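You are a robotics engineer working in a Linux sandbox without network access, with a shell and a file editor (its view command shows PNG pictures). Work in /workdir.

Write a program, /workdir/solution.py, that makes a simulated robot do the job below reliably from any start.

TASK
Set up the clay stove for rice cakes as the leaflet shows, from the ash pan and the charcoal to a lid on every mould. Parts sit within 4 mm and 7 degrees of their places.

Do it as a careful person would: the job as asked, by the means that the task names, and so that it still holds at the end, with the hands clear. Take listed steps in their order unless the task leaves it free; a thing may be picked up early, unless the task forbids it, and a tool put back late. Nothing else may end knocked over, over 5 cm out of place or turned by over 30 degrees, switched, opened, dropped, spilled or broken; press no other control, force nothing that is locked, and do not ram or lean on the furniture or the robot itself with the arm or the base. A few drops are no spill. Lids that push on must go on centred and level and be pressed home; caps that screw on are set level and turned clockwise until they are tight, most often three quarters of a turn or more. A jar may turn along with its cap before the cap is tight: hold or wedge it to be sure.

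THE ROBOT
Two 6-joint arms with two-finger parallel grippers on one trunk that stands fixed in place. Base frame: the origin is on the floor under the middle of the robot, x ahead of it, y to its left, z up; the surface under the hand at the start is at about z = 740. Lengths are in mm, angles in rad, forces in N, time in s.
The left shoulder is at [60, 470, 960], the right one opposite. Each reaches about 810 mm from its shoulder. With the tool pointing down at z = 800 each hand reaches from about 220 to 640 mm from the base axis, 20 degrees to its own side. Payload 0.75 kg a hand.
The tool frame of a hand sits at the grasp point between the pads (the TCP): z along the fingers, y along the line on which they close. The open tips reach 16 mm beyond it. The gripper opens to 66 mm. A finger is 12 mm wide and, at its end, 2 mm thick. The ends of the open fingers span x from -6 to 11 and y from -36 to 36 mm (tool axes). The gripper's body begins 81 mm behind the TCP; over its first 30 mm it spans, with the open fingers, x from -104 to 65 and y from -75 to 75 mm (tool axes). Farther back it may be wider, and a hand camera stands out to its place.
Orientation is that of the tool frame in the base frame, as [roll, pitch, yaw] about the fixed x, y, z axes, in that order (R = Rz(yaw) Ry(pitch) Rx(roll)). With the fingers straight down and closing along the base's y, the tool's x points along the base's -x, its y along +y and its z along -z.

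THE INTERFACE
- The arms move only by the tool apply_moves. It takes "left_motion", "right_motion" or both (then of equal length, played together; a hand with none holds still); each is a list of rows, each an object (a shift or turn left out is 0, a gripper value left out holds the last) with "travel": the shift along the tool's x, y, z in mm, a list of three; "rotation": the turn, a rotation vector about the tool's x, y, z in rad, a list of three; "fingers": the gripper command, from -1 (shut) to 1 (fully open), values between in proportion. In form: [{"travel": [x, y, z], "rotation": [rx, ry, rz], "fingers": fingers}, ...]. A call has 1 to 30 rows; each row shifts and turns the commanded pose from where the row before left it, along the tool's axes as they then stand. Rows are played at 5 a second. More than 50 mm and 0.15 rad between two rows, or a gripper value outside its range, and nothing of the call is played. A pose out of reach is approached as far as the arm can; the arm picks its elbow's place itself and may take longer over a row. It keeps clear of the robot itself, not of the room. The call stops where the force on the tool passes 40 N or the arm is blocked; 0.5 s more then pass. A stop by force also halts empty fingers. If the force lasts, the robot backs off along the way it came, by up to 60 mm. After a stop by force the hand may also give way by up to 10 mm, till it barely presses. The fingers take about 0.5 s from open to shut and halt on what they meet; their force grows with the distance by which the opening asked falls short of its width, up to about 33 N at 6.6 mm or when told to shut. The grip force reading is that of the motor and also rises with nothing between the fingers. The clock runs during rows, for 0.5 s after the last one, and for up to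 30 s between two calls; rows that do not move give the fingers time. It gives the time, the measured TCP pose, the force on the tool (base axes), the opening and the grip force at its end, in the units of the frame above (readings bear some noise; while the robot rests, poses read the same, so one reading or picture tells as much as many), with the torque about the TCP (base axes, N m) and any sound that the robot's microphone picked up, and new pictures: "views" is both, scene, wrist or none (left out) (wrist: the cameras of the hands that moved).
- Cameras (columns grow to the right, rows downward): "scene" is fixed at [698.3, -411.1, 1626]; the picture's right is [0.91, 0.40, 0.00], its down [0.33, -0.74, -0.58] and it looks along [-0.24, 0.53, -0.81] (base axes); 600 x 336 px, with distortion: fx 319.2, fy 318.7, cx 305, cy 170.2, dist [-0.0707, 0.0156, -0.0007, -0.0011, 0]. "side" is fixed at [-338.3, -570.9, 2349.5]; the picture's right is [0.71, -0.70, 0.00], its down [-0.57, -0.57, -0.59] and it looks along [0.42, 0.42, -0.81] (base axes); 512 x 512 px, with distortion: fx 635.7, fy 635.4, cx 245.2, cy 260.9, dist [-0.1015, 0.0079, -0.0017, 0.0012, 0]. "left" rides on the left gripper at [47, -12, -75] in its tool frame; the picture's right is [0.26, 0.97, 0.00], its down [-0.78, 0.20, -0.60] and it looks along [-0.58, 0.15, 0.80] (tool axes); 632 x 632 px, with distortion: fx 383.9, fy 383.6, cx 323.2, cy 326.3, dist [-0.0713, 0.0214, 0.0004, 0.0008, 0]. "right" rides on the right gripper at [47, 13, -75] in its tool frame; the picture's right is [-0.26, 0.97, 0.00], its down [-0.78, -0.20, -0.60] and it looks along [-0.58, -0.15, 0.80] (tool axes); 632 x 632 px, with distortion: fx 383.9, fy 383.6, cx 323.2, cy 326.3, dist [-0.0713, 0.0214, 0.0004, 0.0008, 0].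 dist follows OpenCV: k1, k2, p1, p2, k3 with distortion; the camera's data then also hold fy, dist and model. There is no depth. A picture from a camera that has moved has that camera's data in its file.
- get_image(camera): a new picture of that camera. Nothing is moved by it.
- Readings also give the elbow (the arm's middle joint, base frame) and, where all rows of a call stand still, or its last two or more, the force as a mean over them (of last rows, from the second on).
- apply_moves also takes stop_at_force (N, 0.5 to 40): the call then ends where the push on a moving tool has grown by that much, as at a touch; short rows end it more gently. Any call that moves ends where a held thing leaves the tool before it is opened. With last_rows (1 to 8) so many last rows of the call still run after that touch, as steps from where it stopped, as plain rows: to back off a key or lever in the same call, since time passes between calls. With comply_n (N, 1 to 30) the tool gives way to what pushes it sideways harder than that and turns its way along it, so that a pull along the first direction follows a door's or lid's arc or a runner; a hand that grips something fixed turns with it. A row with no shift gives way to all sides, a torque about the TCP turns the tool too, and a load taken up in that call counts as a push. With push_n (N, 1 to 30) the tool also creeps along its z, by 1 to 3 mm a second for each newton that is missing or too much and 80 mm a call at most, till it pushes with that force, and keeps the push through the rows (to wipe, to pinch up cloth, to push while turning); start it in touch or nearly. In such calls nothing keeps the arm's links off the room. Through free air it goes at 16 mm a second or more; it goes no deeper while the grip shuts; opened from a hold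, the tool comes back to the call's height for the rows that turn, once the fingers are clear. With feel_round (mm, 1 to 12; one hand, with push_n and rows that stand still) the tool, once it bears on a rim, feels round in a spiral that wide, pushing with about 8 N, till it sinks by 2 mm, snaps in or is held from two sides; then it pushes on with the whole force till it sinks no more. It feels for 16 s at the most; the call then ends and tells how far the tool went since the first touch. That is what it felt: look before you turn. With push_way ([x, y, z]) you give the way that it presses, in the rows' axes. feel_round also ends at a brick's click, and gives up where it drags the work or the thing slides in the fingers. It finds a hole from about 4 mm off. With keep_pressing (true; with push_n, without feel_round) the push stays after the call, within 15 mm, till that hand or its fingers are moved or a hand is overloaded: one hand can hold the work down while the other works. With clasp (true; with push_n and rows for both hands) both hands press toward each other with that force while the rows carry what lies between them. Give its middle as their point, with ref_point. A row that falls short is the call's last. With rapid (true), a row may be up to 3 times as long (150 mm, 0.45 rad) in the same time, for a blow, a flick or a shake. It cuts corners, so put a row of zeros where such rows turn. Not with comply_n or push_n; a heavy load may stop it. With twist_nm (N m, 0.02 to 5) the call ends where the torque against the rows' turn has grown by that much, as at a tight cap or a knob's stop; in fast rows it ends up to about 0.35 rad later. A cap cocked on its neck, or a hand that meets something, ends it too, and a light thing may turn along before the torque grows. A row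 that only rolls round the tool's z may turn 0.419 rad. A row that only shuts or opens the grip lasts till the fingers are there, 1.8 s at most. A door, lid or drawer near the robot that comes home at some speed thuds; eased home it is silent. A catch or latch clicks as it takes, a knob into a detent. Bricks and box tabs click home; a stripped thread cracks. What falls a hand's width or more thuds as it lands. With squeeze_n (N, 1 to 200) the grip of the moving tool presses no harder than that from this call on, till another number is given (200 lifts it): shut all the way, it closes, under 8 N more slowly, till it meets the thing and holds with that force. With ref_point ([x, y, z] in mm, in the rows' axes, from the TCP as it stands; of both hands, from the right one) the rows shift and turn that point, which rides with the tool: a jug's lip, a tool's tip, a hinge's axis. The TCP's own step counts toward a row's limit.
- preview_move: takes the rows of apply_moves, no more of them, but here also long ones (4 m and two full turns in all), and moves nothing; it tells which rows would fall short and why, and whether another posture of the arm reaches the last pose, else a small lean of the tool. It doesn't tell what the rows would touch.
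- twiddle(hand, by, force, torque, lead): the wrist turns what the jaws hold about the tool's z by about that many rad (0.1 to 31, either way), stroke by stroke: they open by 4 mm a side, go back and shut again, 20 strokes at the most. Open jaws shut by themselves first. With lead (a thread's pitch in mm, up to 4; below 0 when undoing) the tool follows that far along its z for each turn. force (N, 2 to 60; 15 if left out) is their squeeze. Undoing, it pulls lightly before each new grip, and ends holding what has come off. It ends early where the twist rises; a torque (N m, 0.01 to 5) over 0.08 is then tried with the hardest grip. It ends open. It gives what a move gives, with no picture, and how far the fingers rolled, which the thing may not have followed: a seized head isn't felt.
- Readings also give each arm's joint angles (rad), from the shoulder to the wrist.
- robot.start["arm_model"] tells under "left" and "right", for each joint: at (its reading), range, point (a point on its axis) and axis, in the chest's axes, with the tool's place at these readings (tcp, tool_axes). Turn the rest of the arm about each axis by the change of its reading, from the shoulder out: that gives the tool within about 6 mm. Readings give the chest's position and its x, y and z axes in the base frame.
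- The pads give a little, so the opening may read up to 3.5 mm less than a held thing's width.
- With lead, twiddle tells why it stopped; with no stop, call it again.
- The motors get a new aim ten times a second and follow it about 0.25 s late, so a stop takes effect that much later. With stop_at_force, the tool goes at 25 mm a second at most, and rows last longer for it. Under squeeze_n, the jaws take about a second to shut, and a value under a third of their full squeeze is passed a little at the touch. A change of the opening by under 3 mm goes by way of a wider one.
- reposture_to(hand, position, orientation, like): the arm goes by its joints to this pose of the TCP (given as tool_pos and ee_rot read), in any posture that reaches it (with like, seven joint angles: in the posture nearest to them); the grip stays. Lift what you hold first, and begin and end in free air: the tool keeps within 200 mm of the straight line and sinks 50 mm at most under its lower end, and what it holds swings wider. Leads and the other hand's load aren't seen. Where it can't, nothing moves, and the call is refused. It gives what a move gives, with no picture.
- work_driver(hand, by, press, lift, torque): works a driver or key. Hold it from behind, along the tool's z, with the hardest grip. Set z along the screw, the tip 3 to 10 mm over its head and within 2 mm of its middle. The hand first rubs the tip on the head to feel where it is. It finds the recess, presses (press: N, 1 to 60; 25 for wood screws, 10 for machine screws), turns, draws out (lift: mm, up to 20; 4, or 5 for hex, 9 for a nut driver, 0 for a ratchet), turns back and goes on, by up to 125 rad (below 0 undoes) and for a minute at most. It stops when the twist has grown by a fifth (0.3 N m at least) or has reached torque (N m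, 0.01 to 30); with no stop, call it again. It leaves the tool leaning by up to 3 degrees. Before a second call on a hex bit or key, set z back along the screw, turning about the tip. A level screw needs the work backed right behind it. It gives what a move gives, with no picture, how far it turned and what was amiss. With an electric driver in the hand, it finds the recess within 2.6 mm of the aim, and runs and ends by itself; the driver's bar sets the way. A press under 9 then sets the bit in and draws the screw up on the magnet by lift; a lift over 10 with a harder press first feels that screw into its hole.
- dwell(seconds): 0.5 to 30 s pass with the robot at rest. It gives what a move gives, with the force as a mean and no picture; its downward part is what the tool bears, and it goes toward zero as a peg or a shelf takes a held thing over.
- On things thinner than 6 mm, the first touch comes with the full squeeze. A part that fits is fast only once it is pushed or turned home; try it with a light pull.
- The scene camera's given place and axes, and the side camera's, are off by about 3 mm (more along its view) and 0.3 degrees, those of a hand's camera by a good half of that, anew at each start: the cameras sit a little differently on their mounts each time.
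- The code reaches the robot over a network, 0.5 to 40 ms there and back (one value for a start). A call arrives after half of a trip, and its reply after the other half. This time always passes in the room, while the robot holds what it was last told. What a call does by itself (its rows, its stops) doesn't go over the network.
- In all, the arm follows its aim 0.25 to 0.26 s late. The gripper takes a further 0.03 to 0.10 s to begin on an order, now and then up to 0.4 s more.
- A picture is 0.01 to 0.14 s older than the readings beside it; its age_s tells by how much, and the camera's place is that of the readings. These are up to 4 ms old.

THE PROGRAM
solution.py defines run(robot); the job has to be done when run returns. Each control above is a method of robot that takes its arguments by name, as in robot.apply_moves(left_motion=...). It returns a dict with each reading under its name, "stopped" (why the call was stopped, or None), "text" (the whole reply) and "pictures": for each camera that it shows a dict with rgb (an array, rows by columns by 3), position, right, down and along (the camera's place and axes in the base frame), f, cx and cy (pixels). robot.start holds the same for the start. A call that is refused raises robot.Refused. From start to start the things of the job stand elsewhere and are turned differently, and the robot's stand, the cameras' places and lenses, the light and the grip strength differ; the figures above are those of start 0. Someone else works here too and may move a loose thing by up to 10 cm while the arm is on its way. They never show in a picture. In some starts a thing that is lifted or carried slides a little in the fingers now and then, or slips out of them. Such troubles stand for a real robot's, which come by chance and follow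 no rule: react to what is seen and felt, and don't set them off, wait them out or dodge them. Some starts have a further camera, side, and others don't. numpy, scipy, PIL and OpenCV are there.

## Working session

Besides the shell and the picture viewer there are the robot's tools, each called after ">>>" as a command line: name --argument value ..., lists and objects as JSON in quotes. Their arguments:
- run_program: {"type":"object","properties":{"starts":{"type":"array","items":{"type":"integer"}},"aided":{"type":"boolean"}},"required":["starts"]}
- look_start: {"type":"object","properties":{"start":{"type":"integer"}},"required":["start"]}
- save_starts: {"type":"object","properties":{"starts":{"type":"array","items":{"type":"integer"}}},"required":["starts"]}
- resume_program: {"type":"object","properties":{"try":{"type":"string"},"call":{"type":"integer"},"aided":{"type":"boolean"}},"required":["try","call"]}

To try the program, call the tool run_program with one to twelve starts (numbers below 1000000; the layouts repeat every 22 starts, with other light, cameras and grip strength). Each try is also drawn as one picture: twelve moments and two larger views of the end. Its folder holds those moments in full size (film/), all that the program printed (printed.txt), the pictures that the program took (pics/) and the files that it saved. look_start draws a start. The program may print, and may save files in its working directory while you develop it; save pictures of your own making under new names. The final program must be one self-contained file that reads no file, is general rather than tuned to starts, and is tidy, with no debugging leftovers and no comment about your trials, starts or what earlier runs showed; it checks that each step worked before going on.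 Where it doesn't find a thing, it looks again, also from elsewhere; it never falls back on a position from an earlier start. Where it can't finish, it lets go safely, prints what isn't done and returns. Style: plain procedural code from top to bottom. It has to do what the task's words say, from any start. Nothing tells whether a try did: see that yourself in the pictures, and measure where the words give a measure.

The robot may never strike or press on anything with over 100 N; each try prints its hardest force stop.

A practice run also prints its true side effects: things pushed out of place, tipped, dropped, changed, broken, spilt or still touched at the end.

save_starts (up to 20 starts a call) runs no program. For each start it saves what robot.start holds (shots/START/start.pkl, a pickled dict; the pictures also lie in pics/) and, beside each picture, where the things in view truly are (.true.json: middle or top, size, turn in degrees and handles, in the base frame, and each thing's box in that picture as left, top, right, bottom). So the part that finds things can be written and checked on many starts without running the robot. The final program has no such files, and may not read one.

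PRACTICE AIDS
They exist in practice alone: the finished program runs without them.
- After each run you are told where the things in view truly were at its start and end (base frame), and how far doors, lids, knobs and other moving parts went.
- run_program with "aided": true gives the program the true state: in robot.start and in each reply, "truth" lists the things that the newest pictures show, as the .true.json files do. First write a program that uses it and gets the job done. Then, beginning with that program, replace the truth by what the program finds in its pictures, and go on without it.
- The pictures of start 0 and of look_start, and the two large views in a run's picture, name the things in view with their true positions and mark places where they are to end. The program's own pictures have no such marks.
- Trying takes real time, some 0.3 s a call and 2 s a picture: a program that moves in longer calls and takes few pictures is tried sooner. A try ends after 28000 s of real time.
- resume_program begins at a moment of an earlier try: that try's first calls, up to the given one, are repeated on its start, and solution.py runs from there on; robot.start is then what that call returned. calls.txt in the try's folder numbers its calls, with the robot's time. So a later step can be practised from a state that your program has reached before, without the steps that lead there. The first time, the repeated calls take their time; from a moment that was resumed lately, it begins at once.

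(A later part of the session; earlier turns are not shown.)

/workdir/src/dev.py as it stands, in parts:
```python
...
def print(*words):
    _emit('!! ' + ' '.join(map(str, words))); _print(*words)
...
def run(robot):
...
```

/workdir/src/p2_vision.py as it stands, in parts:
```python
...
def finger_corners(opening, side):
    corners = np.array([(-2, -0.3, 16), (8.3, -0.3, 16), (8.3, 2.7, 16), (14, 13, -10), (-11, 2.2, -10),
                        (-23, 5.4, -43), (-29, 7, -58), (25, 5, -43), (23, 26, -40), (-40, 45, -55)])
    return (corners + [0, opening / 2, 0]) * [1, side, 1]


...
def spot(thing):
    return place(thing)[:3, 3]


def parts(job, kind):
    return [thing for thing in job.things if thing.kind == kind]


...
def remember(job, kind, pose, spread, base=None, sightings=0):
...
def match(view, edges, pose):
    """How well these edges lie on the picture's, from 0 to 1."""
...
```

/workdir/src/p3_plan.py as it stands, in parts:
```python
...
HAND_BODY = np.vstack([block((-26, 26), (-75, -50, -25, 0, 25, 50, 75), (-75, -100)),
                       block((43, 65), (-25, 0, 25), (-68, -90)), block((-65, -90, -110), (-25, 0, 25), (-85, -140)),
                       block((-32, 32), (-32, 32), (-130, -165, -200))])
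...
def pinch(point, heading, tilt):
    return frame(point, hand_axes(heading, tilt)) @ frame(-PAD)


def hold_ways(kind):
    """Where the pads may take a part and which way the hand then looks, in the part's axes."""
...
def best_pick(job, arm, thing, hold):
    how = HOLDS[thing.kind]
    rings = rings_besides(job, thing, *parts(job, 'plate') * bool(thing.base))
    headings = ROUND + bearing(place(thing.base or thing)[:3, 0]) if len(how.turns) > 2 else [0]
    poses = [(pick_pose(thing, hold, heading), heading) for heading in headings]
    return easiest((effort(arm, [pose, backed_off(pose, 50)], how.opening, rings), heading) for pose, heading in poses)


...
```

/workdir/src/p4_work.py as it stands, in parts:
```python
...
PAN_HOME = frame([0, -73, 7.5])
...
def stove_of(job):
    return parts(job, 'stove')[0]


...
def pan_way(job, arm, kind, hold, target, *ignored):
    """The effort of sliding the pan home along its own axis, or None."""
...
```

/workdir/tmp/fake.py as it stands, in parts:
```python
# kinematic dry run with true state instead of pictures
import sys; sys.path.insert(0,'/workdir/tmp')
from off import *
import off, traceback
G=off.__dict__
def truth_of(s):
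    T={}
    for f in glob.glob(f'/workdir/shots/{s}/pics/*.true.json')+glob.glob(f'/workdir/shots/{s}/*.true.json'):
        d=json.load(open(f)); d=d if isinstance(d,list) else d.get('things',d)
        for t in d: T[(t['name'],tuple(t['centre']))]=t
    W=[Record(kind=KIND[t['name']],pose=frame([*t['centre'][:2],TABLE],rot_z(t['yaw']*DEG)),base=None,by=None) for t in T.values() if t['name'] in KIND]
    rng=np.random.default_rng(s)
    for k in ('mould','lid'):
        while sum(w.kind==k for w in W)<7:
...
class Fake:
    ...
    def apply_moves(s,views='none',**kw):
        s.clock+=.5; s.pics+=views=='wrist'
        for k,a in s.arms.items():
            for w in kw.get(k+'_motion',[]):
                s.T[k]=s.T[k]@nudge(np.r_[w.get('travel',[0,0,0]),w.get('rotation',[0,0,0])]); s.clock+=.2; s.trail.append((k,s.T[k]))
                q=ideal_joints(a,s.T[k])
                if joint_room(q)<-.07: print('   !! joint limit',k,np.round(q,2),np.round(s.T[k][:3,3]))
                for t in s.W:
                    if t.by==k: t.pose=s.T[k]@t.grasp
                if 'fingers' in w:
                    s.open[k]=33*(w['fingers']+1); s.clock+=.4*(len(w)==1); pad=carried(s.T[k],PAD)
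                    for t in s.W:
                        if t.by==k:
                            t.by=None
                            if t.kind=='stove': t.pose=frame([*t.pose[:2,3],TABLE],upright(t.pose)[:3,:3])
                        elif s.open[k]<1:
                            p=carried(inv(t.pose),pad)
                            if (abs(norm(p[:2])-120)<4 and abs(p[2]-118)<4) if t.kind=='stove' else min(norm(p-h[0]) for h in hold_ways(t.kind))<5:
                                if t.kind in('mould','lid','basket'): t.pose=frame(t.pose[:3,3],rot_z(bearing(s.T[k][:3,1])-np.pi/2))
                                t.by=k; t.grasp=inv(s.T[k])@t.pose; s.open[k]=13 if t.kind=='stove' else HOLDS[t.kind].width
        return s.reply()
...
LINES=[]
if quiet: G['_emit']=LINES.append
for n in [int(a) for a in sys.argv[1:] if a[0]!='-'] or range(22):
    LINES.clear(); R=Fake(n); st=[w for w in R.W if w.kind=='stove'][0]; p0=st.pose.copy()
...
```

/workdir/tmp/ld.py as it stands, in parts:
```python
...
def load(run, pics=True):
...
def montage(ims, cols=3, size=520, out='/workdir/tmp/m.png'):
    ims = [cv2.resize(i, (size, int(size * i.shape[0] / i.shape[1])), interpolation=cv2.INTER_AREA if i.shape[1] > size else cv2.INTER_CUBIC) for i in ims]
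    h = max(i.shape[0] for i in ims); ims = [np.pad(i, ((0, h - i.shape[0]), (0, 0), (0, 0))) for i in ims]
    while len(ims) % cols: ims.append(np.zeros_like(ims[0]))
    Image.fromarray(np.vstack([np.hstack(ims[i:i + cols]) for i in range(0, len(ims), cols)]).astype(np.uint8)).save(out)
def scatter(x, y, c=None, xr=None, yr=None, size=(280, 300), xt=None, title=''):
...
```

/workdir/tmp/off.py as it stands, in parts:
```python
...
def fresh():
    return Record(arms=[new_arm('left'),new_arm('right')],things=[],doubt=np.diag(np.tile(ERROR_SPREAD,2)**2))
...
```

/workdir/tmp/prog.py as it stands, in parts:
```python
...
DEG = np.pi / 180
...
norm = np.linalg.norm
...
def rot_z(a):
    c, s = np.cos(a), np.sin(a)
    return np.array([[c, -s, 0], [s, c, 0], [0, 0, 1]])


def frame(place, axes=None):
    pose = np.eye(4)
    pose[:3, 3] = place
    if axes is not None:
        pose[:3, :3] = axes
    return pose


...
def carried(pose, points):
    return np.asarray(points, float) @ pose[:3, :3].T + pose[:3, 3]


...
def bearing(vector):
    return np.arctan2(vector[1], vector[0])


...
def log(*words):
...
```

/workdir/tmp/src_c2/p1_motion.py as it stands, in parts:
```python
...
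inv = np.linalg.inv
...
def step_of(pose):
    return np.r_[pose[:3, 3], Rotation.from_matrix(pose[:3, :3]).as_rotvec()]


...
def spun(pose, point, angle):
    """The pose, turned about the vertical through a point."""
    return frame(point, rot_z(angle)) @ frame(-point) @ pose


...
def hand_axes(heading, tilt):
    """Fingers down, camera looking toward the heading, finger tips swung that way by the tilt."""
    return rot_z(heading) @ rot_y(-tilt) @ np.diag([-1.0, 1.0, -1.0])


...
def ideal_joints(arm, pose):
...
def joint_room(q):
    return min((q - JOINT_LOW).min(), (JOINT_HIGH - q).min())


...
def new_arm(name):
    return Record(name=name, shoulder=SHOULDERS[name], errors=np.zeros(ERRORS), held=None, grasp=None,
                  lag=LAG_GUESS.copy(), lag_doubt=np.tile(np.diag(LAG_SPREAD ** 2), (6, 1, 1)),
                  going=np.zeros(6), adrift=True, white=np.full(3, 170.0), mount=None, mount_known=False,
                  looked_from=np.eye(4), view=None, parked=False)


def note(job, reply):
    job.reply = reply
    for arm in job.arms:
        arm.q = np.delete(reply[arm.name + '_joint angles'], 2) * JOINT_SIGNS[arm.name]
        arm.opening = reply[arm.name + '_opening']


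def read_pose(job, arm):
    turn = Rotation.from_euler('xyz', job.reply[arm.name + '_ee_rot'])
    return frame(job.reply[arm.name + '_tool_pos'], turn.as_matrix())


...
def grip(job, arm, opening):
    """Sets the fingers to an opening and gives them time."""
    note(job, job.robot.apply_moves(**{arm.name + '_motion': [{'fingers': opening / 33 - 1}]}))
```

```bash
        options = []
        for pose in free_spots(job, thing.kind, lambda point: norm(point - giver.shoulder) ** 4 + norm(point - worker.shoulder) ** 4, 5):
            onward = plan_move(job, Record(kind=thing.kind, pose=pose, base=None), target, drop, tilts)
            first = onward and plan_move(job, thing, pose)
            options += [(first[0] + 2 * onward[0], first[1], pose)] if first else []
        if options:
            return easiest(options)[1:]
    raise Trouble(f'no arm can bring a {seat.kind} to its place')


def try_to_fill(job, seat):
    take_stock(job)
    if seat.kind == 'pan':
        make_way_for_pan(job)
    plan, stopover = choose(job, seat)
    if stopover is not None:
        take(job, plan)
        set_aside(job, plan.arm, stopover, plan.turn)
        return
    if seat.kind == 'pan':
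        look_from(job, plan.arm, seat_pose(job, seat) @ frame([0, -PAN_STROKE, 50]) @ plan.hold)
        log('rehearse', job, plan.arm)
    take(job, plan)
    thing = (slide_in if seat.kind == 'pan' else set_in)(job, plan, seat)
    if sits(job, thing, seat):
        seat.part, thing.seated, thing.misses = thing, True, 0


def fill(job, seat):
    """Works at a seat until a part is seen to sit in it."""
    for _ in range(6):
        try:
            try_to_fill(job, seat)
        except Trouble as trouble:
            print(trouble)
            recover(job)
        if seat.part:
            return
    raise Trouble(f'no {seat.kind} could be seated')


def set_up(job):
    for seat in job.seats:
        if not seat.part:
            fill(job, seat)
            for below in job.seats:
                if below.part and (below.kind, seat.kind) == ('basket', 'plate') or (below is seat.under and seat.kind == 'lid'):
                    below.part.covered = True
    look_at(job, spot(stove_of(job)) + 130 * UP, 260)
    for arm in job.arms:
        park(job, arm)


def run(robot):
    job = Record(robot=robot, arms=[new_arm('left'), new_arm('right')], things=[], seats=list_seats(),
                 doubt=np.diag(np.tile(ERROR_SPREAD, 2) ** 2))
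    note(job, robot.start)
    for arm in job.arms:
        arm.command = ideal_joints(arm, read_pose(job, arm))
        take_view(job, arm)
    take_stock(job)
    job.stove_home = spot(stove_of(job))[:2]
    job.field = cv2.convexHull(np.float32([spot(thing)[:2] for thing in job.things]))
    find_doorway(job)
    set_up(job)
E
cat > src/devlog.py <<'E'

# ---- development log
_lines = []
def log(*words):
    out = []; job = next((w for w in words if hasattr(w, 'things')), None)
    for w in words:
        if w is job or w is None: continue
        if hasattr(w, 'shoulder'):
            out.append(w.name[0].upper() + ' t%d' % round(np.arccos(-tool(w)[2, 2]) / DEG))
            if w.held: out.append('%s %s op %.1f' % (np.round(step_of(w.hold @ w.grasp) / [1, 1, 1, DEG, DEG, DEG], 1), 'S%.2f' % w.held.found.support if w.held.seen is w.view else 'UNSEEN', w.opening))
            out.append('[' + ' '.join(t.kind[:2] + '%d' % (100 * t.found.support) for t in job.things if t.seen is w.view and (t.base or t.kind == 'stove')) + ']')
            out.append('miss:' + ','.join(t.kind for t in job.things if t.misses) if any(t.misses for t in job.things) else '')
        elif hasattr(w, 'heading'): out.append('%s %s %s clock %d' % (w.thing.kind, np.round(spot(w.thing)).astype(int), 'S%.2f' % w.thing.found.support if w.thing.seen is w.arm.view else 'UNSEEN', job.reply['clock']))
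        elif hasattr(w, 'kind'): out.append('S%.2f' % w.found.support if w.seen else 'UNSEEN')
        else: out.append(str(w))
    _emit(' '.join(o for o in out if o))
_emit = print
E
cat > src/dev.py <<'E'

# ---- development only: records all calls
import pickle as _pickle, copy as _copy, os as _os
np.set_printoptions(suppress=True, linewidth=200)
class _Rec:
    def __init__(s, robot):
        s._r = robot; s.start = robot.start; s.Refused = robot.Refused; s.log = []; s.states = {}; s._keep('start', {}, robot.start)
    def _keep(s, name, kw, r):
        d = {k: v for k, v in r.items() if k != 'pictures'}
        d['pictures'] = {c: {**{k: v for k, v in p.items() if k != 'rgb'}, 'hash': int(p['rgb'][::7, ::7].astype(np.int64).sum())} for c, p in (r.get('pictures') or {}).items()}
        s.log.append((name, kw, d))
    def __getattr__(s, name):
        def call(**kw):
            r = getattr(s._r, name)(**kw); s._keep(name, kw, r); return r
        return call
def _emit(text):
    open('dev.txt', 'a').write('%d %s\n' % (len(_rec.log) - 1, text))
_print = print
def print(*words):
    _emit('!! ' + ' '.join(map(str, words))); _print(*words)
class _Pick(_pickle.Pickler):
    def persistent_id(s, o):
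        return 'x' if o is _rec or (isinstance(o, Record) and (hasattr(o, 'layers') or hasattr(o, 'on_edge'))) or (isinstance(o, dict) and 'pictures' in o) else None
class _Unpick(_pickle.Unpickler):
    def persistent_load(s, p): return None
_try_to_fill = try_to_fill
def try_to_fill(job, seat):
    import io
    f = io.BytesIO(); _Pick(f).dump(job); _rec.states[len(_rec.log) - 1] = f.getvalue()
    _try_to_fill(job, seat)
_run = run
def run(robot):
    global _rec
    _rec = _Rec(robot)
    try:
        if robot.start['clock'] > 1:
            job = _Unpick(open('/workdir/tmp/resume.pkl', 'rb')).load(); job.robot = _rec; note(job, robot.start)
            _rec.states[0] = open('/workdir/tmp/resume.pkl', 'rb').read()
            set_up(job)
        else:
            _run(_rec)
    finally:
        _pickle.dump(_rec.log, open('log.pkl', 'wb')); _pickle.dump(_rec.states, open('states.pkl', 'wb'))
        _print('clock', _rec.log[-1][2]['clock'], 'calls', len(_rec.log))
E
cat > build.sh <<'E'
#!/bin/sh
cd /workdir && cat src/p[0-9]*.py src/devlog.py src/dev.py > solution.py && python -c "import ast;ast.parse(open('solution.py').read())"
E
python - <<'E'
s=open('/workdir/tmp/off.py').read()
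s=s.replace("sorted(glob.glob('/workdir/src/p[0-9]*.py')))","sorted(glob.glob('/workdir/src/p[0-9]*.py'))+['/workdir/src/devlog.py'])").replace('open("/workdir/tmp/prog.py","w").write(src)','(os.path.exists("/workdir/tmp/prog.py") and open("/workdir/tmp/prog.py").read()==src) or open("/workdir/tmp/prog.py","w").write(src)')
open('/workdir/tmp/off.py','w').write(s)
s=open('/workdir/tmp/rp.py').read()
s=s.replace("sorted(glob.glob('/workdir/src/p[0-9]*.py')))","sorted(glob.glob('/workdir/src/p[0-9]*.py'))+['/workdir/src/devlog.py'])").replace("P.log=(lambda","P._emit=(lambda")
s=s.replace("    try: P.run(R)\n","""    try:
        if R.start['clock']>1:
            job=unpickle(pickle.load(open(f'/workdir/runs/{run}/states.pkl','rb'))[0]); job.robot=R; P.note(job,R.start); P.set_up(job)
        else: P.run(R)
""").replace("def replay(","""def unpickle(b):
    import io
    class U(pickle.Unpickler):
        def persistent_load(s,p): return None
    return U(io.BytesIO(b)).load()
def replay(""")
open('/workdir/tmp/rp.py','w').write(s)
s=open('/workdir/tmp/fake.py').read()
s=s.replace("if quiet: G['log']=lambda *w:print('  ',*w) if w[0] in SHOW else None\nSHOW=('drag','trouble')","LINES=[]\nif quiet: G['_emit']=LINES.append")
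s=s.replace("    R=Fake(n); st=","    LINES.clear(); R=Fake(n); st=")
s=s.replace("-1,flush=True)","-1,'drags',[l.split()[1][:-2] for l in LINES if l.startswith('drag')],'takes',' '.join(l.split()[1]+l.split()[2][1:] for l in LINES if l.startswith('take')),flush=True)")
s=s.replace("def fake_look(job,arm,seek=False):\n","def fake_look(job,arm,seek=False):\n    seek=True\n")
open('/workdir/tmp/fake.py','w').write(s)
E
./build.sh; nproc; python tmp/fake.py 0; time (seq 1 21 | OMP_NUM_THREADS=1 xargs -P $(nproc) -n 1 python tmp/fake.py 2>&1 | cut -c1-260)
```

```text
2
0 clock 511 calls 278 pics 99 cpu 13 stove moved [2. 1.] door 131 in 17 drags ['-34', '-34', '14'] takes L22 L0 L0 L0 L0 L0 L22 L28 R8 L0 R34 L0 L0 L0 L8 L8 L34 R0 L0 R0 L0
1 clock 508 calls 252 pics 92 cpu 13 stove moved [-3.  2.] door 62 in 17 drags ['32', '29'] takes L22 L8 L8 R22 R34 R34 R28 R16 R0 R45 R16 R22 R34 R0 L8 R28 R8 R8 R16
no arm can bring a lid to its place
no arm can bring a lid to its place
no arm can bring a lid to its place
no arm can bring a lid to its place
no arm can bring a lid to its place
no arm can bring a lid to its place
    fill(job, seat)
    ~~~~^^^^^^^^^^^
  File "/workdir/tmp/prog.py", line 1488, in fill
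    raise Trouble(f'no {seat.kind} could be seated')
off.Trouble: no lid could be seated

2 clock 504 calls 266 pics 95 cpu 20 stove moved [-1.  3.] door 131 in 16 drags ['-29', '-29', '14'] takes L22 L0 L0 L0 L0 L0 L34 R16 L0 R40 L0 R16 L0 L0 L8 L8 L34 L34 R0 L0
3 clock 451 calls 251 pics 89 cpu 10 stove moved [ 6. -4.] door 132 in 17 drags ['38', '32', '36', '29'] takes L28 L0 L0 L0 L0 L0 L16 L22 L28 L34 L0 L0 L0 L0 L8 L34 R22 L0
no arm can bring a pan to its place
no arm can bring a pan to its place
no arm can bring a pan to its place
no arm can bring a pan to its place
no arm can bring a pan to its place
no arm can bring a pan to its place
    fill(job, seat)
    ~~~~^^^^^^^^^^^
  File "/workdir/tmp/prog.py", line 1488, in fill
    raise Trouble(f'no {seat.kind} could be seated')
off.Trouble: no pan could be seated

5 clock 47 calls 19 pics 7 cpu 4 stove moved [-20.  36.] door 148 in 0 drags ['-32'] takes 
no arm can bring a pan to its place
no arm can bring a pan to its place
no arm can bring a pan to its place
no arm can bring a pan to its place
no arm can bring a pan to its place
no arm can bring a pan to its place
    fill(job, seat)
    ~~~~^^^^^^^^^^^
  File "/workdir/tmp/prog.py", line 1488, in fill
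    raise Trouble(f'no {seat.kind} could be seated')
off.Trouble: no pan could be seated

6 clock 53 calls 20 pics 8 cpu 4 stove moved [-38.  21.] door 122 in 0 drags ['34'] takes 
4 clock 667 calls 339 pics 120 cpu 27 stove moved [ 1. -0.] door 128 in 17 drags ['-34', '-34', '14'] takes L34 L0 L0 L0 L28 R8 L8 R0 L0 R16 L0 R0 L0 R16 L0 L8 L22 L34 R16 L0 R28 L0 R0 L0 R34 L0
no arm can bring a lid to its place
no arm can bring a lid to its place
no arm can bring a lid to its place
no arm can bring a lid to its place
no arm can bring a lid to its place
no arm can bring a lid to its place
    fill(job, seat)
    ~~~~^^^^^^^^^^^
  File "/workdir/tmp/prog.py", line 1488, in fill
    raise Trouble(f'no {seat.kind} could be seated')
off.Trouble: no lid could be seated

7 clock 426 calls 232 pics 84 cpu 15 stove moved [-17.  14.] door 116 in 16 drags ['-39', '-24'] takes L28 L0 L0 L16 L0 L8 L8 L16 L22 L28 L8 L0 L0 L28 R0 L0 R0 L0
no arm can bring a pan to its place
no arm can bring a pan to its place
no arm can bring a pan to its place
no arm can bring a pan to its place
no arm can bring a pan to its place
no arm can bring a pan to its place
    fill(job, seat)
    ~~~~^^^^^^^^^^^
  File "/workdir/tmp/prog.py", line 1488, in fill
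    raise Trouble(f'no {seat.kind} could be seated')
off.Trouble: no pan could be seated

8 clock 79 calls 38 pics 12 cpu 7 stove moved [-4. -3.] door 131 in 0 drags ['-32', '-34', '19'] takes 
/workdir/tmp/prog.py:1523: RuntimeWarning: invalid value encountered in arccos
  out.append(w.name[0].upper() + ' t%d' % round(np.arccos(-tool(w)[2, 2]) / DEG))
    ~~~^^^^^^^^^^^^^^^^^^^^
  File "/workdir/tmp/prog.py", line 1523, in log
    out.append(w.name[0].upper() + ' t%d' % round(np.arccos(-tool(w)[2, 2]) / DEG))
                                            ~~~~~^^^^^^^^^^^^^^^^^^^^^^^^^^^^^^^^^
ValueError: cannot convert float NaN to integer

9 clock 180 calls 90 pics 31 cpu 7 stove moved [ 2. -3.] door -121 in 1 drags ['26', '34', '-24', '19'] takes R8 L0 L28 L0
no arm can bring a pan to its place
no arm can bring a pan to its place
no arm can bring a pan to its place
no arm can bring a pan to its place
no arm can bring a pan to its place
no arm can bring a pan to its place
    fill(job, seat)
    ~~~~^^^^^^^^^^^
  File "/workdir/tmp/prog.py", line 1488, in fill
    raise Trouble(f'no {seat.kind} could be seated')
off.Trouble: no pan could be seated

10 clock 60 calls 28 pics 9 cpu 5 stove moved [18.  7.] door 135 in 0 drags ['-29', '-14'] takes 
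   !! joint limit right [ 0.56  0.46  1.84 -0.31  0.14  0.34] [ 524. -192.  851.]
   !! joint limit right [ 0.6   0.53  1.79 -0.67  0.07  0.72] [ 527. -160.  837.]
   !! joint limit right [ 0.63  0.57  1.76 -1.17  0.05  1.22] [ 527. -144.  831.]
   !! joint limit right [ 0.63  0.6   1.7  -0.74  0.07  0.79] [ 538. -136.  831.]
   !! joint limit right [ 0.63  0.67  1.57 -0.38  0.13  0.42] [ 560. -120.  831.]
   !! joint limit right [ 0.62  0.75  1.5  -0.38  0.12  0.42] [ 573. -114.  811.]
   !! joint limit right [ 0.62  0.66  1.68 -1.2   0.05  1.25] [ 543. -135.  811.]
   !! joint limit right [ 0.62  0.62  1.77 -2.09  0.05  2.14] [ 529. -146.  811.]
   !! joint limit right [ 0.63  0.62  1.76 -1.57  0.02  1.58] [ 523. -138.  811.]
   !! joint limit right [ 0.65  0.62  1.73  0.35  0.06 -0.39] [ 513. -123.  812.]
   !! joint limit right [ 0.67  0.62  1.71  0.57  0.13 -0.68] [ 500. -107.  811.]
11 clock 629 calls 327 pics 116 cpu 22 stove moved [13. 18.] door 127 in 17 drags ['-36', '-29', '9'] takes L22 L0 L0 L0 L0 L16 R22 L0 R0 L0 R0 L0 R0 L0 L0 L28 L34 R0 L0 R45 L0 R0 L0 R28 L0
13 clock 527 calls 280 pics 101 cpu 17 stove moved [-13.   1.] door 119 in 17 drags ['-34', '-29'] takes L22 L0 L0 L22 L0 L22 L16 L28 L34 R0 L0 L0 L0 L28 L45 L0 R0 L0 R0 L0 R8 L0
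no arm can bring a pan to its place
no arm can bring a pan to its place
no arm can bring a mould to its place
no arm can bring a mould to its place
no arm can bring a mould to its place
no arm can bring a mould to its place
no arm can bring a mould to its place
no arm can bring a mould to its place
    fill(job, seat)
    ~~~~^^^^^^^^^^^
  File "/workdir/tmp/prog.py", line 1488, in fill
    raise Trouble(f'no {seat.kind} could be seated')
off.Trouble: no mould could be seated

12 clock 689 calls 361 pics 107 cpu 41 stove moved [7. 8.] door -139 in 9 drags ['-26', '39', '-36', '39', '-36', '39', '-39', '39', '-39', '39', '-39', '39', '-39', '39', '-39', '36', '-39', '39', '-38', '36', '24'] takes L0 L8 L28 L0 L0 L0 L0 L16 R0 L22 R0 L
14 clock 456 calls 245 pics 89 cpu 10 stove moved [-14.  -5.] door 112 in 17 drags ['-34', '-34'] takes L22 L0 L0 L0 L22 L0 L16 L22 L34 L34 L0 L0 L8 L22 L28 R22 L0 R8 L0
no arm can bring a pan to its place
no arm can bring a pan to its place
no arm can bring a pan to its place
no arm can bring a pan to its place
no arm can bring a pan to its place
no arm can bring a pan to its place
    fill(job, seat)
    ~~~~^^^^^^^^^^^
  File "/workdir/tmp/prog.py", line 1488, in fill
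    raise Trouble(f'no {seat.kind} could be seated')
off.Trouble: no pan could be seated

16 clock 80 calls 38 pics 12 cpu 6 stove moved [-6. -3.] door 127 in 0 drags ['-36', '-39', '19'] takes 
no arm can bring a pan to its place
no arm can bring a pan to its place
no arm can bring a pan to its place
no arm can bring a pan to its place
no arm can bring a pan to its place
no arm can bring a pan to its place
    fill(job, seat)
    ~~~~^^^^^^^^^^^
  File "/workdir/tmp/prog.py", line 1488, in fill
    raise Trouble(f'no {seat.kind} could be seated')
off.Trouble: no pan could be seated

17 clock 76 calls 37 pics 11 cpu 6 stove moved [-7. -2.] door 133 in 0 drags ['-34', '-34', '19'] takes 
no arm can bring a mould to its place
no arm can bring a mould to its place
no arm can bring a mould to its place
no arm can bring a mould to its place
no arm can bring a mould to its place
no arm can bring a mould to its place
    fill(job, seat)
    ~~~~^^^^^^^^^^^
  File "/workdir/tmp/prog.py", line 1488, in fill
    raise Trouble(f'no {seat.kind} could be seated')
off.Trouble: no mould could be seated

15 clock 300 calls 156 pics 57 cpu 17 stove moved [ 8. 19.] door 118 in 9 drags ['-32', '-29'] takes L22 L0 L0 L0 L0 L16 L28 R0 L0 R28 L0
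19 clock 534 calls 282 pics 102 cpu 17 stove moved [ 3. 22.] door 120 in 17 drags ['-32', '-24'] takes L22 L0 L0 L0 L0 L16 L22 R0 L0 R28 L0 R0 L0 L8 L0 L0 L16 L34 R0 L0 R8 L0
no arm can bring a pan to its place
no arm can bring a pan to its place
no arm can bring a pan to its place
no arm can bring a pan to its place
no arm can bring a pan to its place
no arm can bring a pan to its place
    fill(job, seat)
    ~~~~^^^^^^^^^^^
  File "/workdir/tmp/prog.py", line 1488, in fill
    raise Trouble(f'no {seat.kind} could be seated')
off.Trouble: no pan could be seated

20 clock 87 calls 40 pics 14 cpu 7 stove moved [2. 1.] door 129 in 0 drags ['-34', '-34', '14'] takes 
   !! joint limit right [ 0.51  0.62  1.7  -0.47  0.14  0.54] [ 563. -201.  812.]
   !! joint limit right [ 0.53  0.62  1.7  -0.3   0.14  0.34] [ 556. -189.  812.]
18 clock 643 calls 329 pics 118 cpu 31 stove moved [0. 0.] door -180 in 17 drags [] takes L0 L28 L8 L0 L8 R8 L0 R8 L0 R22 L16 R0 L34 R8 L22 R8 L8 L16 L8 L28 L34 R34 L28 R8 L28 R40 L16
no arm can bring a pan to its place
no arm can bring a pan to its place
no arm can bring a pan to its place
no arm can bring a pan to its place
no arm can bring a pan to its place
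no arm can bring a pan to its place
    fill(job, seat)
    ~~~~^^^^^^^^^^^
  File "/workdir/tmp/prog.py", line 1488, in fill
    raise Trouble(f'no {seat.kind} could be seated')
off.Trouble: no pan could be seated

21 clock 749 calls 496 pics 113 cpu 50 stove moved [ 3. -4.] door 112 in 0 drags ['-34', '-39', '19', '-14', '14', '-14', '14', '-14', '14', '-14', '14', '-14', '14', '-14', '14', '-14', '14', '-14', '14', '-14', '14', '-14', '14', '-14', '14', '-14', '14', '-
real	3m22.567s
user	5m52.629s
sys	0m1.026s
```

```bash
cd /workdir && sed -i 's/np.arccos(-tool(w)\[2, 2\])/np.arccos(min(1, -tool(w)[2, 2]))/' src/devlog.py && python - <<'E'
s=open('tmp/fake.py').read()
a,b=s.split("for n in [int(a) for a in sys.argv[1:]")
open('tmp/fakelib.py','w').write(a+'''
def job_of(n):
    W=truth_of(n); job=fresh()
    for w in W: remember(job,w.kind,w.pose,np.ones(6),None,1)
    job.stove_home=spot(stove_of(job))[:2]; job.field=cv2.convexHull(np.float32([spot(t)[:2] for t in job.things])); return job
''')
open('tmp/fake.py','w').write('''import sys; sys.path.insert(0,'/workdir/tmp')
from fakelib import *
import fakelib, collections
SAID=[]; G['print']=lambda *w:SAID.append(' '.join(map(str,w)))
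for n in [int(a) for a in sys.argv[1:] if a[0]!='-'] or range(22):
    LINES.clear(); SAID.clear(); R=fakelib.R=Fake(n); st=[w for w in R.W if w.kind=='stove'][0]; p0=st.pose.copy(); R.limits=[]
    try: run(R)
    except Trouble as e: SAID.append('END '+str(e))
    except Exception: print(''.join(traceback.format_exc().splitlines(True)[-5:]))
    print(n,'t',int(R.clock),'cpu',int(time.process_time()-R.cpu),'moved',np.round((st.pose-p0)[:2,3]),'door',int(bearing(-st.pose[:3,1])/DEG),'in',sum(norm((w.pose-st.pose)[:2,3])<100 for w in R.W)-1,'drags',' '.join([l.split()[1][:-2] for l in LINES if l.startswith('drag')][:9]),'|',' '.join([l.split()[1]+l.split()[2][1:] for l in LINES if l.startswith('take')][:30]),dict(collections.Counter(SAID)) or '',R.limits[:1] or '',flush=True)
    pickle.dump(R.trail,open(f'/workdir/tmp/trail{n}.pkl','wb'))
''')
s=open('tmp/fakelib.py').read()
s=s.replace("print('   !! joint limit',k,np.round(q,2),np.round(s.T[k][:3,3]))","s.limits.append(f'LIMIT {k} {np.round(q,2)}')")
open('tmp/fakelib.py','w').write(s)
E
cat > tmp/t30.py <<'E'
import sys; sys.path.insert(0,'/workdir/tmp')
from fakelib import *
def runs_of(b,e):
    out=[];on=False
    for x,v in zip(b,e):
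        if v<np.inf and not on: out.append([x,x,v]); on=True
        elif v<np.inf: out[-1][1]=x; out[-1][2]=min(out[-1][2],v)
        else: on=False
    return ' '.join(f'{a}-{c}({v:.0f})' for a,c,v in out)
for n in range(22):
    job=job_of(n); st,pan=stove_of(job),parts(job,'pan')[0]; small=parts(job,'mould')+parts(job,'lid'); B=np.arange(60,300,5); txt=''
    for arm in job.arms[:1]:
        for t in (22,28):
            hold=pinch(*hold_ways('pan')[0],t*DEG)
            e=[(pan_way(job,arm,'pan',hold,frame(spot(st),rot_z(b*DEG+np.pi/2))@PAN_HOME,pan,*small) or [np.inf])[0] for b in B]
            txt+=f' {arm.name[0]}{t}: '+runs_of(B,e)
        txt+=' pick '+' '.join('%s'%(int(p[0]) if p else '-') for p in [best_pick(job,arm,pan,pinch(*hold_ways('pan')[0],t*DEG)) for t in (0,8,16,22,28,34,40)])
    print(n,np.round(spot(st)[:2]),txt)
E
python tmp/t30.py
```

```text
0 [486. 277.]  l22: 115-135(32) 220-245(32) l28: 115-140(19) 220-245(16) pick 38 40 34 38 - - -
1 [467.  16.]  l22: 65-65(38) 110-115(29) l28: 65-65(33) 110-115(33) pick 15 16 18 24 28 43 -
2 [492. 214.]  l22: 120-130(41) 215-235(31) l28: 120-130(28) 220-230(16) pick 18 15 17 26 - - -
3 [484. 375.]  l22: 125-140(33) 220-265(33) l28: 125-140(19) 220-260(17) pick 12 20 18 19 20 22 32
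4 [473. 170.]  l22: 120-125(49) 225-230(32) l28: 120-125(39) 225-225(44) pick 21 15 17 18 19 23 32
5 [537. 385.]  l22: 115-150(32) 195-260(32) l28: 115-150(17) 200-255(16) pick 9 12 15 27 - - -
6 [457. 249.]  l22: 60-65(32) 110-130(33) 230-245(32) l28: 60-65(24) 110-130(19) 230-240(19) pick 44 28 27 32 - - -
7 [499. 285.]  l22: 70-135(32) 215-245(32) l28: 70-140(16) 215-245(16) pick 45 51 44 34 34 52 65
8 [467. 349.]  l22: 65-65(37) 110-135(33) 225-260(33) l28: 110-135(18) 225-260(17) pick 33 24 - - - - -
9 [490. 314.]  l22: 125-140(38) 220-255(32) l28: 125-140(20) 220-250(16) pick 15 24 22 19 21 43 60
10 [492. 320.]  l22: 125-140(36) 215-255(32) l28: 125-140(20) 220-250(16) pick - - - - - - -
11 [466. 166.]  l22: 115-125(42) 225-225(32) l28: 115-125(30) 225-225(53) pick 25 15 17 18 25 33 39
12 [476. 307.]  l22: 65-65(35) 135-135(62) 220-255(32) l28: 65-65(53) 135-135(43) 225-250(16) pick - - 44 27 21 28 44
13 [468. 268.]  l22: 60-60(47) 115-130(33) 225-245(32) l28: 115-135(20) 225-245(16) pick 24 21 17 19 20 26 -
14 [455. 295.]  l22: 110-130(33) 230-255(33) l28: 110-130(19) 230-250(17) pick 23 38 48 46 - - -
15 [487. 246.]  l22: 115-130(32) 220-240(32) l28: 115-135(19) 220-240(16) pick 27 31 30 34 - - -
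16 [441. 281.]  l22: 115-125(36) 235-250(33) l28: 115-125(20) 235-250(17) pick - - - - - - -
17 [481. 348.]  l22: 115-140(33) 220-260(33) l28: 115-140(18) 220-255(17) pick - - - - - - -
18 [554. 141.]  l22: 125-130(33) 165-215(27) l28: 125-130(37) 165-215(15) pick 13 14 16 18 18 19 23
19 [495. 219.]  l22: 120-130(40) 215-235(31) l28: 120-130(27) 220-235(16) pick 13 15 17 18 18 - -
20 [474. 229.]  l22: 120-130(45) 225-240(32) l28: 120-130(29) 225-235(18) pick - - - - - - -
21 [436. 341.]  l22: 120-125(35) 235-265(33) l28: 120-125(20) 235-260(17) pick - - - - - - -
```

```bash
cd /workdir && cat src/p1_motion.py > solution.py && cat >> solution.py <<'E'

def run(robot):
    job = Record(robot=robot, arms=[new_arm('left'), new_arm('right')], things=[])
    note(job, robot.start); arm = job.arms[0]
    PAD = np.array([3.0, 0.0, 11.0])
    def rows_to(poses, start):
        out = []
        for p in poses:
            s = step_of(inv(start) @ p); out.append({'travel': s[:3].tolist(), 'rotation': s[3:].tolist()}); start = p
        return out
    first = True
    for opening in (66, 30):
        grip(job, arm, opening)
        for heading, tilt, z in ((90, 0, 751.5), (90, 0, 740), (90, 0, 720), (90, 22, 751.5), (0, 22, 759), (0, 0, 751.5), (-45, 22, 759), (-45, 28, 759), (180, 0, 740)):
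            xs = [330] + list(range(300, 184, -4))[:29]
            poses = [frame([x, 450 if heading < 170 else 380, z], hand_axes(heading * DEG, tilt * DEG)) @ frame(-PAD) for x in xs]
            if heading == 180: poses = [spun(p, p[:3, 3], -0.3) for p in poses]
            r = robot.preview_move(left_motion=rows_to(poses, read_pose(job, arm)))
            print(opening, heading, tilt, z, r['text'][:420 if first else 200].replace('\n', ' | ')); first = False
E
```

```text
(no output)
```

>>> run_program --starts '[0]' --aided true

```text
start 0: the program ran to its end; ended at 2 s after 20 calls; force stops 0; side effects: none; picture: runs/011_start0/film.png
truly, at the start (base frame, mm): clay stove middle [486.0, 277.0, 800.0], turned -85.0 degrees; ash pan middle [273.0, 493.0, 756.0], turned -6.0 degrees; charcoal basket middle [261.0, 692.0, 768.0], turned 138.0 degrees; mould plate middle [491.0, 609.0, 745.0], turned -77.0 degrees; clay mould middle [270.0, 266.0, 751.0], turned -61.0 degrees; mould lid middle [258.0, -22.0, 757.0], turned -52.0 degrees; clay mould middle [278.0, -109.0, 751.0], turned -95.0 degrees; mould lid middle [260.0, 166.0, 757.0], turned -103.0 degrees; clay mould middle [346.0, -4.0, 751.0], turned -86.0 degrees; mould lid middle [399.0, -139.0, 757.0], turned -101.0 degrees; clay mould middle [360.0, 84.0, 751.0], turned -92.0 degrees; mould lid middle [313.0, -196.0, 757.0], turned -81.0 degrees; clay mould middle [479.0, -47.0, 751.0], turned -42.0 degrees; mould lid middle [514.0, 69.0, 757.0], turned -90.0 degrees; clay mould middle [635.0, -81.0, 751.0], turned -171.0 degrees; mould lid middle [529.0, -198.0, 757.0], turned 41.0 degrees
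truly, at the end (base frame, mm): clay stove middle [486.0, 277.0, 800.0], turned -85.0 degrees; ash pan middle [273.0, 493.0, 756.0], turned -6.0 degrees; charcoal basket middle [261.0, 692.0, 768.0], turned 138.0 degrees; mould plate middle [491.0, 609.0, 745.0], turned -77.0 degrees; clay mould middle [270.0, 266.0, 751.0], turned -61.0 degrees; mould lid middle [258.0, -22.0, 757.0], turned -52.0 degrees; clay mould middle [278.0, -109.0, 751.0], turned -95.0 degrees; mould lid middle [260.0, 166.0, 757.0], turned -103.0 degrees; clay mould middle [346.0, -4.0, 751.0], turned -86.0 degrees; mould lid middle [399.0, -139.0, 757.0], turned -101.0 degrees; clay mould middle [360.0, 84.0, 751.0], turned -92.0 degrees; mould lid middle [313.0, -196.0, 757.0], turned -81.0 degrees; clay mould middle [479.0, -47.0, 751.0], turned -42.0 degrees; mould lid middle [514.0, 69.0, 757.0], turned -90.0 degrees; clay mould middle [635.0, -81.0, 751.0], turned -171.0 degrees; mould lid middle [529.0, -198.0, 757.0], turned 41.0 degrees
, 21, 22, 23, 24, 25, 26, 27, 28, 29, 30 (row 14: the arm would meet the robot's body; short by 4.0 mm and 0.0 rad; no clear posture reaches t
66 -45 28 759 left hand would fall short: row 12, 13, 14, 15, 16, 17, 18, 19, 20, 21, 22, 23, 24, 25, 26, 27, 28, 29, 30 (row 12: the arm would meet the robot's body; short by 3.0 mm and 0.0 rad; no clear posture r
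66 180 0 740 left hand would fall short: row 1, 2, 3, 4, 5, 6, 7, 8, 9, 10, 11, 12, 13, 14, 15, 16, 17, 18, 19, 20, 21, 22, 23, 24, 25, 26, 27, 28, 29, 30 (row 1: joint 6 at its end (1 is at the shoulder); short b
30 90 0 751.5 left hand would fall short: row 18, 19, 20, 21, 22, 23, 24, 25, 26, 27, 28, 29, 30 (row 18: the arm would meet the robot's body; short by 6.0 mm and 0.0 rad; no clear posture reaches the last pose fro
30 90 0 740 left hand would fall short: row 16, 17, 18, 19, 20, 21, 22, 23, 24, 25, 26, 27, 28, 29, 30 (row 16: the arm would meet the robot's body; short by 7.0 mm and 0.0 rad; no clear posture reaches the last 
30 90 0 720 left hand would fall short: row 16, 17, 18, 19, 20, 21, 22, 23, 24, 25, 26, 27, 28, 29, 30 (row 16: the arm would meet the robot's body; short by 7.0 mm and 0.0 rad; no clear posture reaches the last 
30 90 22 751.5 left hand would fall short: row 16, 17, 18, 19, 20, 21, 22, 23, 24, 25, 26, 27, 28, 29, 30 (row 16: the arm would meet the robot's body; short by 7.0 mm and 0.0 rad; no clear posture reaches the last 
30 0 22 759 left hand would fall short: row 1, 2, 3, 4, 5, 6, 7, 8, 12, 13, 14, 15, 16, 17, 18, 19, 20, 21, 22, 23, 24, 25, 26, 27, 28, 29, 30 (row 1: the arm can't take that pose from this posture; short by 21.0
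30 0 0 751.5 left hand would fall short: row 21, 22, 23, 24, 25, 26, 27, 28, 29, 30 (row 21: the arm would meet the robot's body; short by 4.0 mm and 0.0 rad; no clear posture reaches the last pose from here; it d
30 -45 22 759 left hand would fall short: row 14, 15, 16, 17, 18, 19, 20, 21, 22, 23, 24, 25, 26, 27, 28, 29, 30 (row 14: the arm would meet the robot's body; short by 5.0 mm and 0.0 rad; no clear posture reaches t
30 -45 28 759 left hand would fall short: row 12, 13, 14, 15, 16, 17, 18, 19, 20, 21, 22, 23, 24, 25, 26, 27, 28, 29, 30 (row 12: the arm would meet the robot's body; short by 5.0 mm and 0.0 rad; no clear posture r
30 180 0 740 left hand would fall short: row 1, 2, 3, 4, 5, 6, 7, 8, 9, 10, 11, 12, 13, 14, 15, 16, 17, 18, 19, 20, 21, 22, 23, 24, 25, 26, 27, 28, 29, 30 (row 1: joint 6 at its end (1 is at the shoulder); short b
```

```bash
cd /workdir && cat src/p1_motion.py > solution.py && cat >> solution.py <<'E'

import pickle, re
def run(robot):
    job = Record(robot=robot, arms=[new_arm('left'), new_arm('right')], things=[])
    note(job, robot.start); rng = np.random.default_rng(0); out = []
    def rows_to(poses, start):
        out = []
        for p in poses:
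            s = step_of(inv(start) @ p); out.append({'travel': s[:3].tolist(), 'rotation': s[3:].tolist()}); start = p
        return out
    while len(out) < 260:
        arm = job.arms[int(len(out) % 4 == 3)]
        heading, tilt, z, y = rng.uniform(-140, 140), rng.choice([0, 0, -12, 8, 16, 22, 28, 40]), rng.choice([rng.uniform(755, 790), rng.uniform(755, 860)]), rng.uniform(60, 560)
        if len(out) > 220: y = rng.uniform(560, 850)
        if arm.name == 'right': y = -y
        poses = [frame([x, y, z], hand_axes(heading * DEG, tilt * DEG)) for x in np.linspace(320, 175, 30)]
        if min(joint_room(ideal_joints(arm, p)) for p in poses[:22]) < 0.05: continue
        r = robot.preview_move(**{arm.name + '_motion': rows_to(poses, read_pose(job, arm))})
        out.append((arm.name, heading, tilt, z, y, poses, r['text']))
    pickle.dump(out, open('prev.pkl', 'wb'))
E
```

```text
(no output)
```

>>> run_program --starts '[16]' --aided true

```text
start 16: the program ran to its end; ended at 2 s after 260 calls; force stops 0; side effects: none; picture: runs/012_start16/film.png
truly, at the start (base frame, mm): clay stove middle [441.0, 281.0, 800.0], turned -86.0 degrees; ash pan middle [243.0, 478.0, 756.0], turned 1.0 degrees; charcoal basket middle [284.0, 706.0, 768.0], turned 83.0 degrees; mould plate middle [487.0, 577.0, 745.0], turned -93.0 degrees; clay mould middle [248.0, 224.0, 751.0], turned 11.0 degrees; mould lid middle [270.0, 93.0, 757.0], turned -168.0 degrees; clay mould middle [343.0, -134.0, 751.0], turned -143.0 degrees; mould lid middle [523.0, -163.0, 757.0], turned -93.0 degrees; clay mould middle [325.0, -8.0, 751.0], turned -111.0 degrees; mould lid middle [393.0, -233.0, 757.0], turned -102.0 degrees; clay mould middle [645.0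, 150.0, 751.0], turned -17.0 degrees; mould lid middle [417.0, 64.0, 757.0], turned -153.0 degrees; clay mould middle [446.0, -139.0, 751.0], turned -83.0 degrees; mould lid middle [626.0, -118.0, 757.0], turned 18.0 degrees; clay mould middle [541.0, 14.0, 751.0], turned -80.0 degrees; mould lid middle [442.0, -27.0, 757.0], turned 105.0 degrees
truly, at the end (base frame, mm): clay stove middle [441.0, 281.0, 800.0], turned -86.0 degrees; ash pan middle [243.0, 478.0, 756.0], turned 1.0 degrees; charcoal basket middle [284.0, 706.0, 768.0], turned 83.0 degrees; mould plate middle [487.0, 577.0, 745.0], turned -93.0 degrees; clay mould middle [248.0, 224.0, 751.0], turned 11.0 degrees; mould lid middle [270.0, 93.0, 757.0], turned -168.0 degrees; clay mould middle [343.0, -134.0, 751.0], turned -143.0 degrees; mould lid middle [523.0, -163.0, 757.0], turned -93.0 degrees; clay mould middle [325.0, -8.0, 751.0], turned -111.0 degrees; mould lid middle [393.0, -233.0, 757.0], turned -102.0 degrees; clay mould middle [645.0, 150.0, 751.0], turned -17.0 degrees; mould lid middle [417.0, 64.0, 757.0], turned -153.0 degrees; clay mould middle [446.0, -139.0, 751.0], turned -83.0 degrees; mould lid middle [626.0, -118.0, 757.0], turned 18.0 degrees; clay mould middle [541.0, 14.0, 751.0], turned -80.0 degrees; mould lid middle [442.0, -27.0, 757.0], turned 105.0 degrees
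```

```bash
cd /workdir && cat > tmp/t31.py <<'E'
import sys,re; sys.path.insert(0,'/workdir/tmp')
from off import *
D=pickle.load(open('/workdir/runs/012_start16/prev.pkl','rb')); rows=[]
for name,h,t,z,y,poses,text in D:
    m=re.search(r"\(row (\d+): ([^;]*); short by ([\d.]+)",text)
    if m and 'body' not in m[2]: continue
    if m and m[1]=='1': continue
    lim=min(poses[int(m[1])-1][0,3]+float(m[3]),poses[int(m[1])-2][0,3]) if m else 170
    rows.append((name,h,t,z,y,lim,poses[0]))
print(len(rows))
def pred(body,front,top,half=625):
    out=[]
    for name,h,t,z,y,lim,p in rows:
        P=carried(p,body); P=P[(P[:,2]<top)&(np.abs(P[:,1])<half)]
        out.append(max(170,(320+front-P[:,0].min())) if len(P) else 170)
    return np.array(out)
L=np.array([r[5] for r in rows])
if __name__=='__main__':
    body=np.vstack([HAND_BODY]+[finger_corners(66,s)[:9] for s in(-1,1)])
    e=L-pred(body,185,842)
    A=np.array([r[1:5] for r in rows])
    print(np.percentile(e,[0,5,25,50,75,95,100]))
    ims=[scatter(A[:,i],e,A[:,1],yr=(-50,50),size=(380,300),title=n) for i,n in enumerate(['heading','tilt','z','y'])]
    k=(A[:,1]==0)&(np.abs(A[:,3])<560); ims+=[scatter(A[k,0],L[k],A[k,2],size=(380,300),title='limit by heading, tilt 0; colour z'),scatter(A[k,2],L[k],np.abs(A[k,0]),size=(380,300),title='limit by z')]
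    montage(ims,cols=3,size=420)
E
python tmp/t31.py
```

```text
260
[-80.83 -35.22 -15.49  -8.4    0.     8.75  40.36]
```

View /workdir/tmp/m.png

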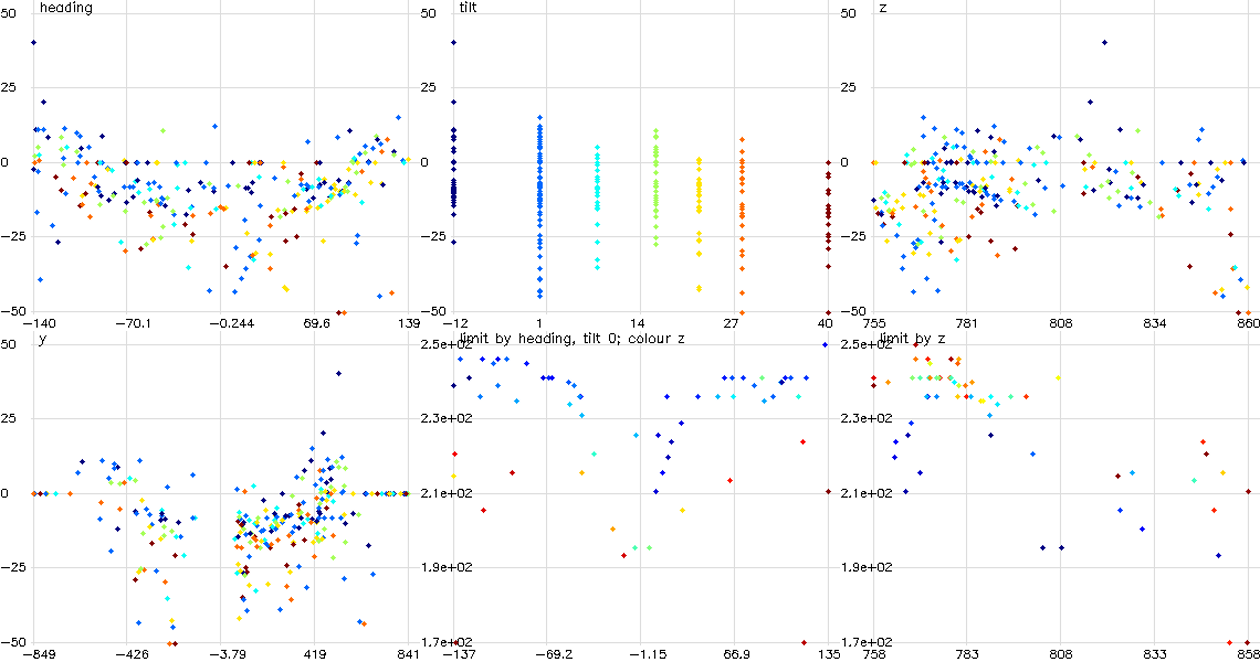

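```bash
cd /workdir && cat > tmp/t32.py <<'E'
from t31 import *
from scipy.optimize import least_squares
Ps=np.array([r[6] for r in rows]); A=np.array([r[1:5] for r in rows]); k=np.abs(A[:,3])<540
def model(x):
    c=x[2:].reshape(-1,3); 
    seg=np.vstack([np.linspace(c[i],c[j],12) for i,j in((0,1),(1,2),(2,3),(0,3),(3,4),(2,5),(5,6),(4,7),(6,8),(7,8))]); b=np.vstack([seg,seg*[1,-1,1]])
    P=np.einsum('nij,kj->nki',Ps[:,:3,:3],b)+Ps[:,None,:3,3]
    return np.maximum(170,(320+x[0]-P[...,0]-3*np.maximum(P[...,2]-x[1],0)).max(1))
x0=np.array([170,840, 8,36,16, -4,36,16, -29,72,-60, 26,72,-60, 65,25,-75, -100,25,-85, -100,25,-130, 65,25,-100, 0,35,-200.])
f=lambda x:np.r_[(L-model(x))[k],0.12*(x-x0)]
r=least_squares(f,x0,loss='soft_l1',f_scale=3,diff_step=None,x_scale=5); print(np.round(r.x[:2]),np.round(r.x[2:].reshape(-1,3)).tolist())
e=L-model(r.x); print(np.percentile(e[k],[0,5,25,50,75,95,100]))
for i in np.argsort(-e)[:8]: print(rows[i][0],np.round(A[i]),round(L[i]),round(e[i]))
print([(int(A[i,3]),int(L[i]),int(e[i])) for i in np.argsort(np.abs(A[:,3])) if 560<abs(A[i,3])<730])
E
cd tmp && python t32.py; cd ..; python - <<'E'
import pickle,glob,re
S=set()
for f in glob.glob('/workdir/runs/*/log.pkl'):
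    try: L=pickle.load(open(f,'rb'))
    except Exception: continue
    for x in L:
        r=x[2] if isinstance(x,tuple) and len(x)==3 else x[1] if isinstance(x,tuple) else x
        if isinstance(r,dict):
            for l in r.get('text','').split('\n'):
                if not re.match(r'(left|right|clock|chest)[_ :]',l) or 'hand' in l: S.add(re.sub(r'[\d.]+','#',l)[:200])
print(*S,sep='\n')
E
```

```text
260
[179. 837.] [[-0.0, 36.0, 10.0], [-9.0, 35.0, 7.0], [-22.0, 59.0, -53.0], [23.0, 58.0, -55.0], [-27.0, 52.0, -87.0], [-86.0, 10.0, -142.0], [-100.0, 25.0, -130.0], [48.0, 35.0, -84.0], [-2.0, 40.0, -199.0]]
[-22.92  -6.42  -2.1   -0.32   3.08  12.88  34.74]
left [135.   0. 858. 547.] 210 39
left [-139.  -12.  820.  528.] 258 35
left [-43.  16. 829. 513.] 239 25
left [ -5.   0. 789. 540.] 225 22
left [ 46.  28. 816. 428.] 253 19
left [ 94.  22. 851. 471.] 218 19
left [ 87. -12. 852. 434.] 215 17
left [-13.   0. 850. 462.] 193 16
[(589, 208, 1), (591, 230, 1), (615, 220, 2), (621, 210, -1), (-628, 239, -1), (639, 170, -25), (645, 170, -31), (647, 170, -47), (-649, 219, -16), (657, 209, -5), (672, 170, -22), (678, 170, -70), (-682, 170, -8), (-696, 170, -94), (697, 170, -61), (700, 170, -47), (717, 170, -34)]
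right hand out of reach, approached as far as the arm can: row # (row #: the arm can't take that pose from this posture; short by # mm and # rad)
taken
stopped in row # (left hand): the held thing left the tool; the commanded pose is now the measured one
```

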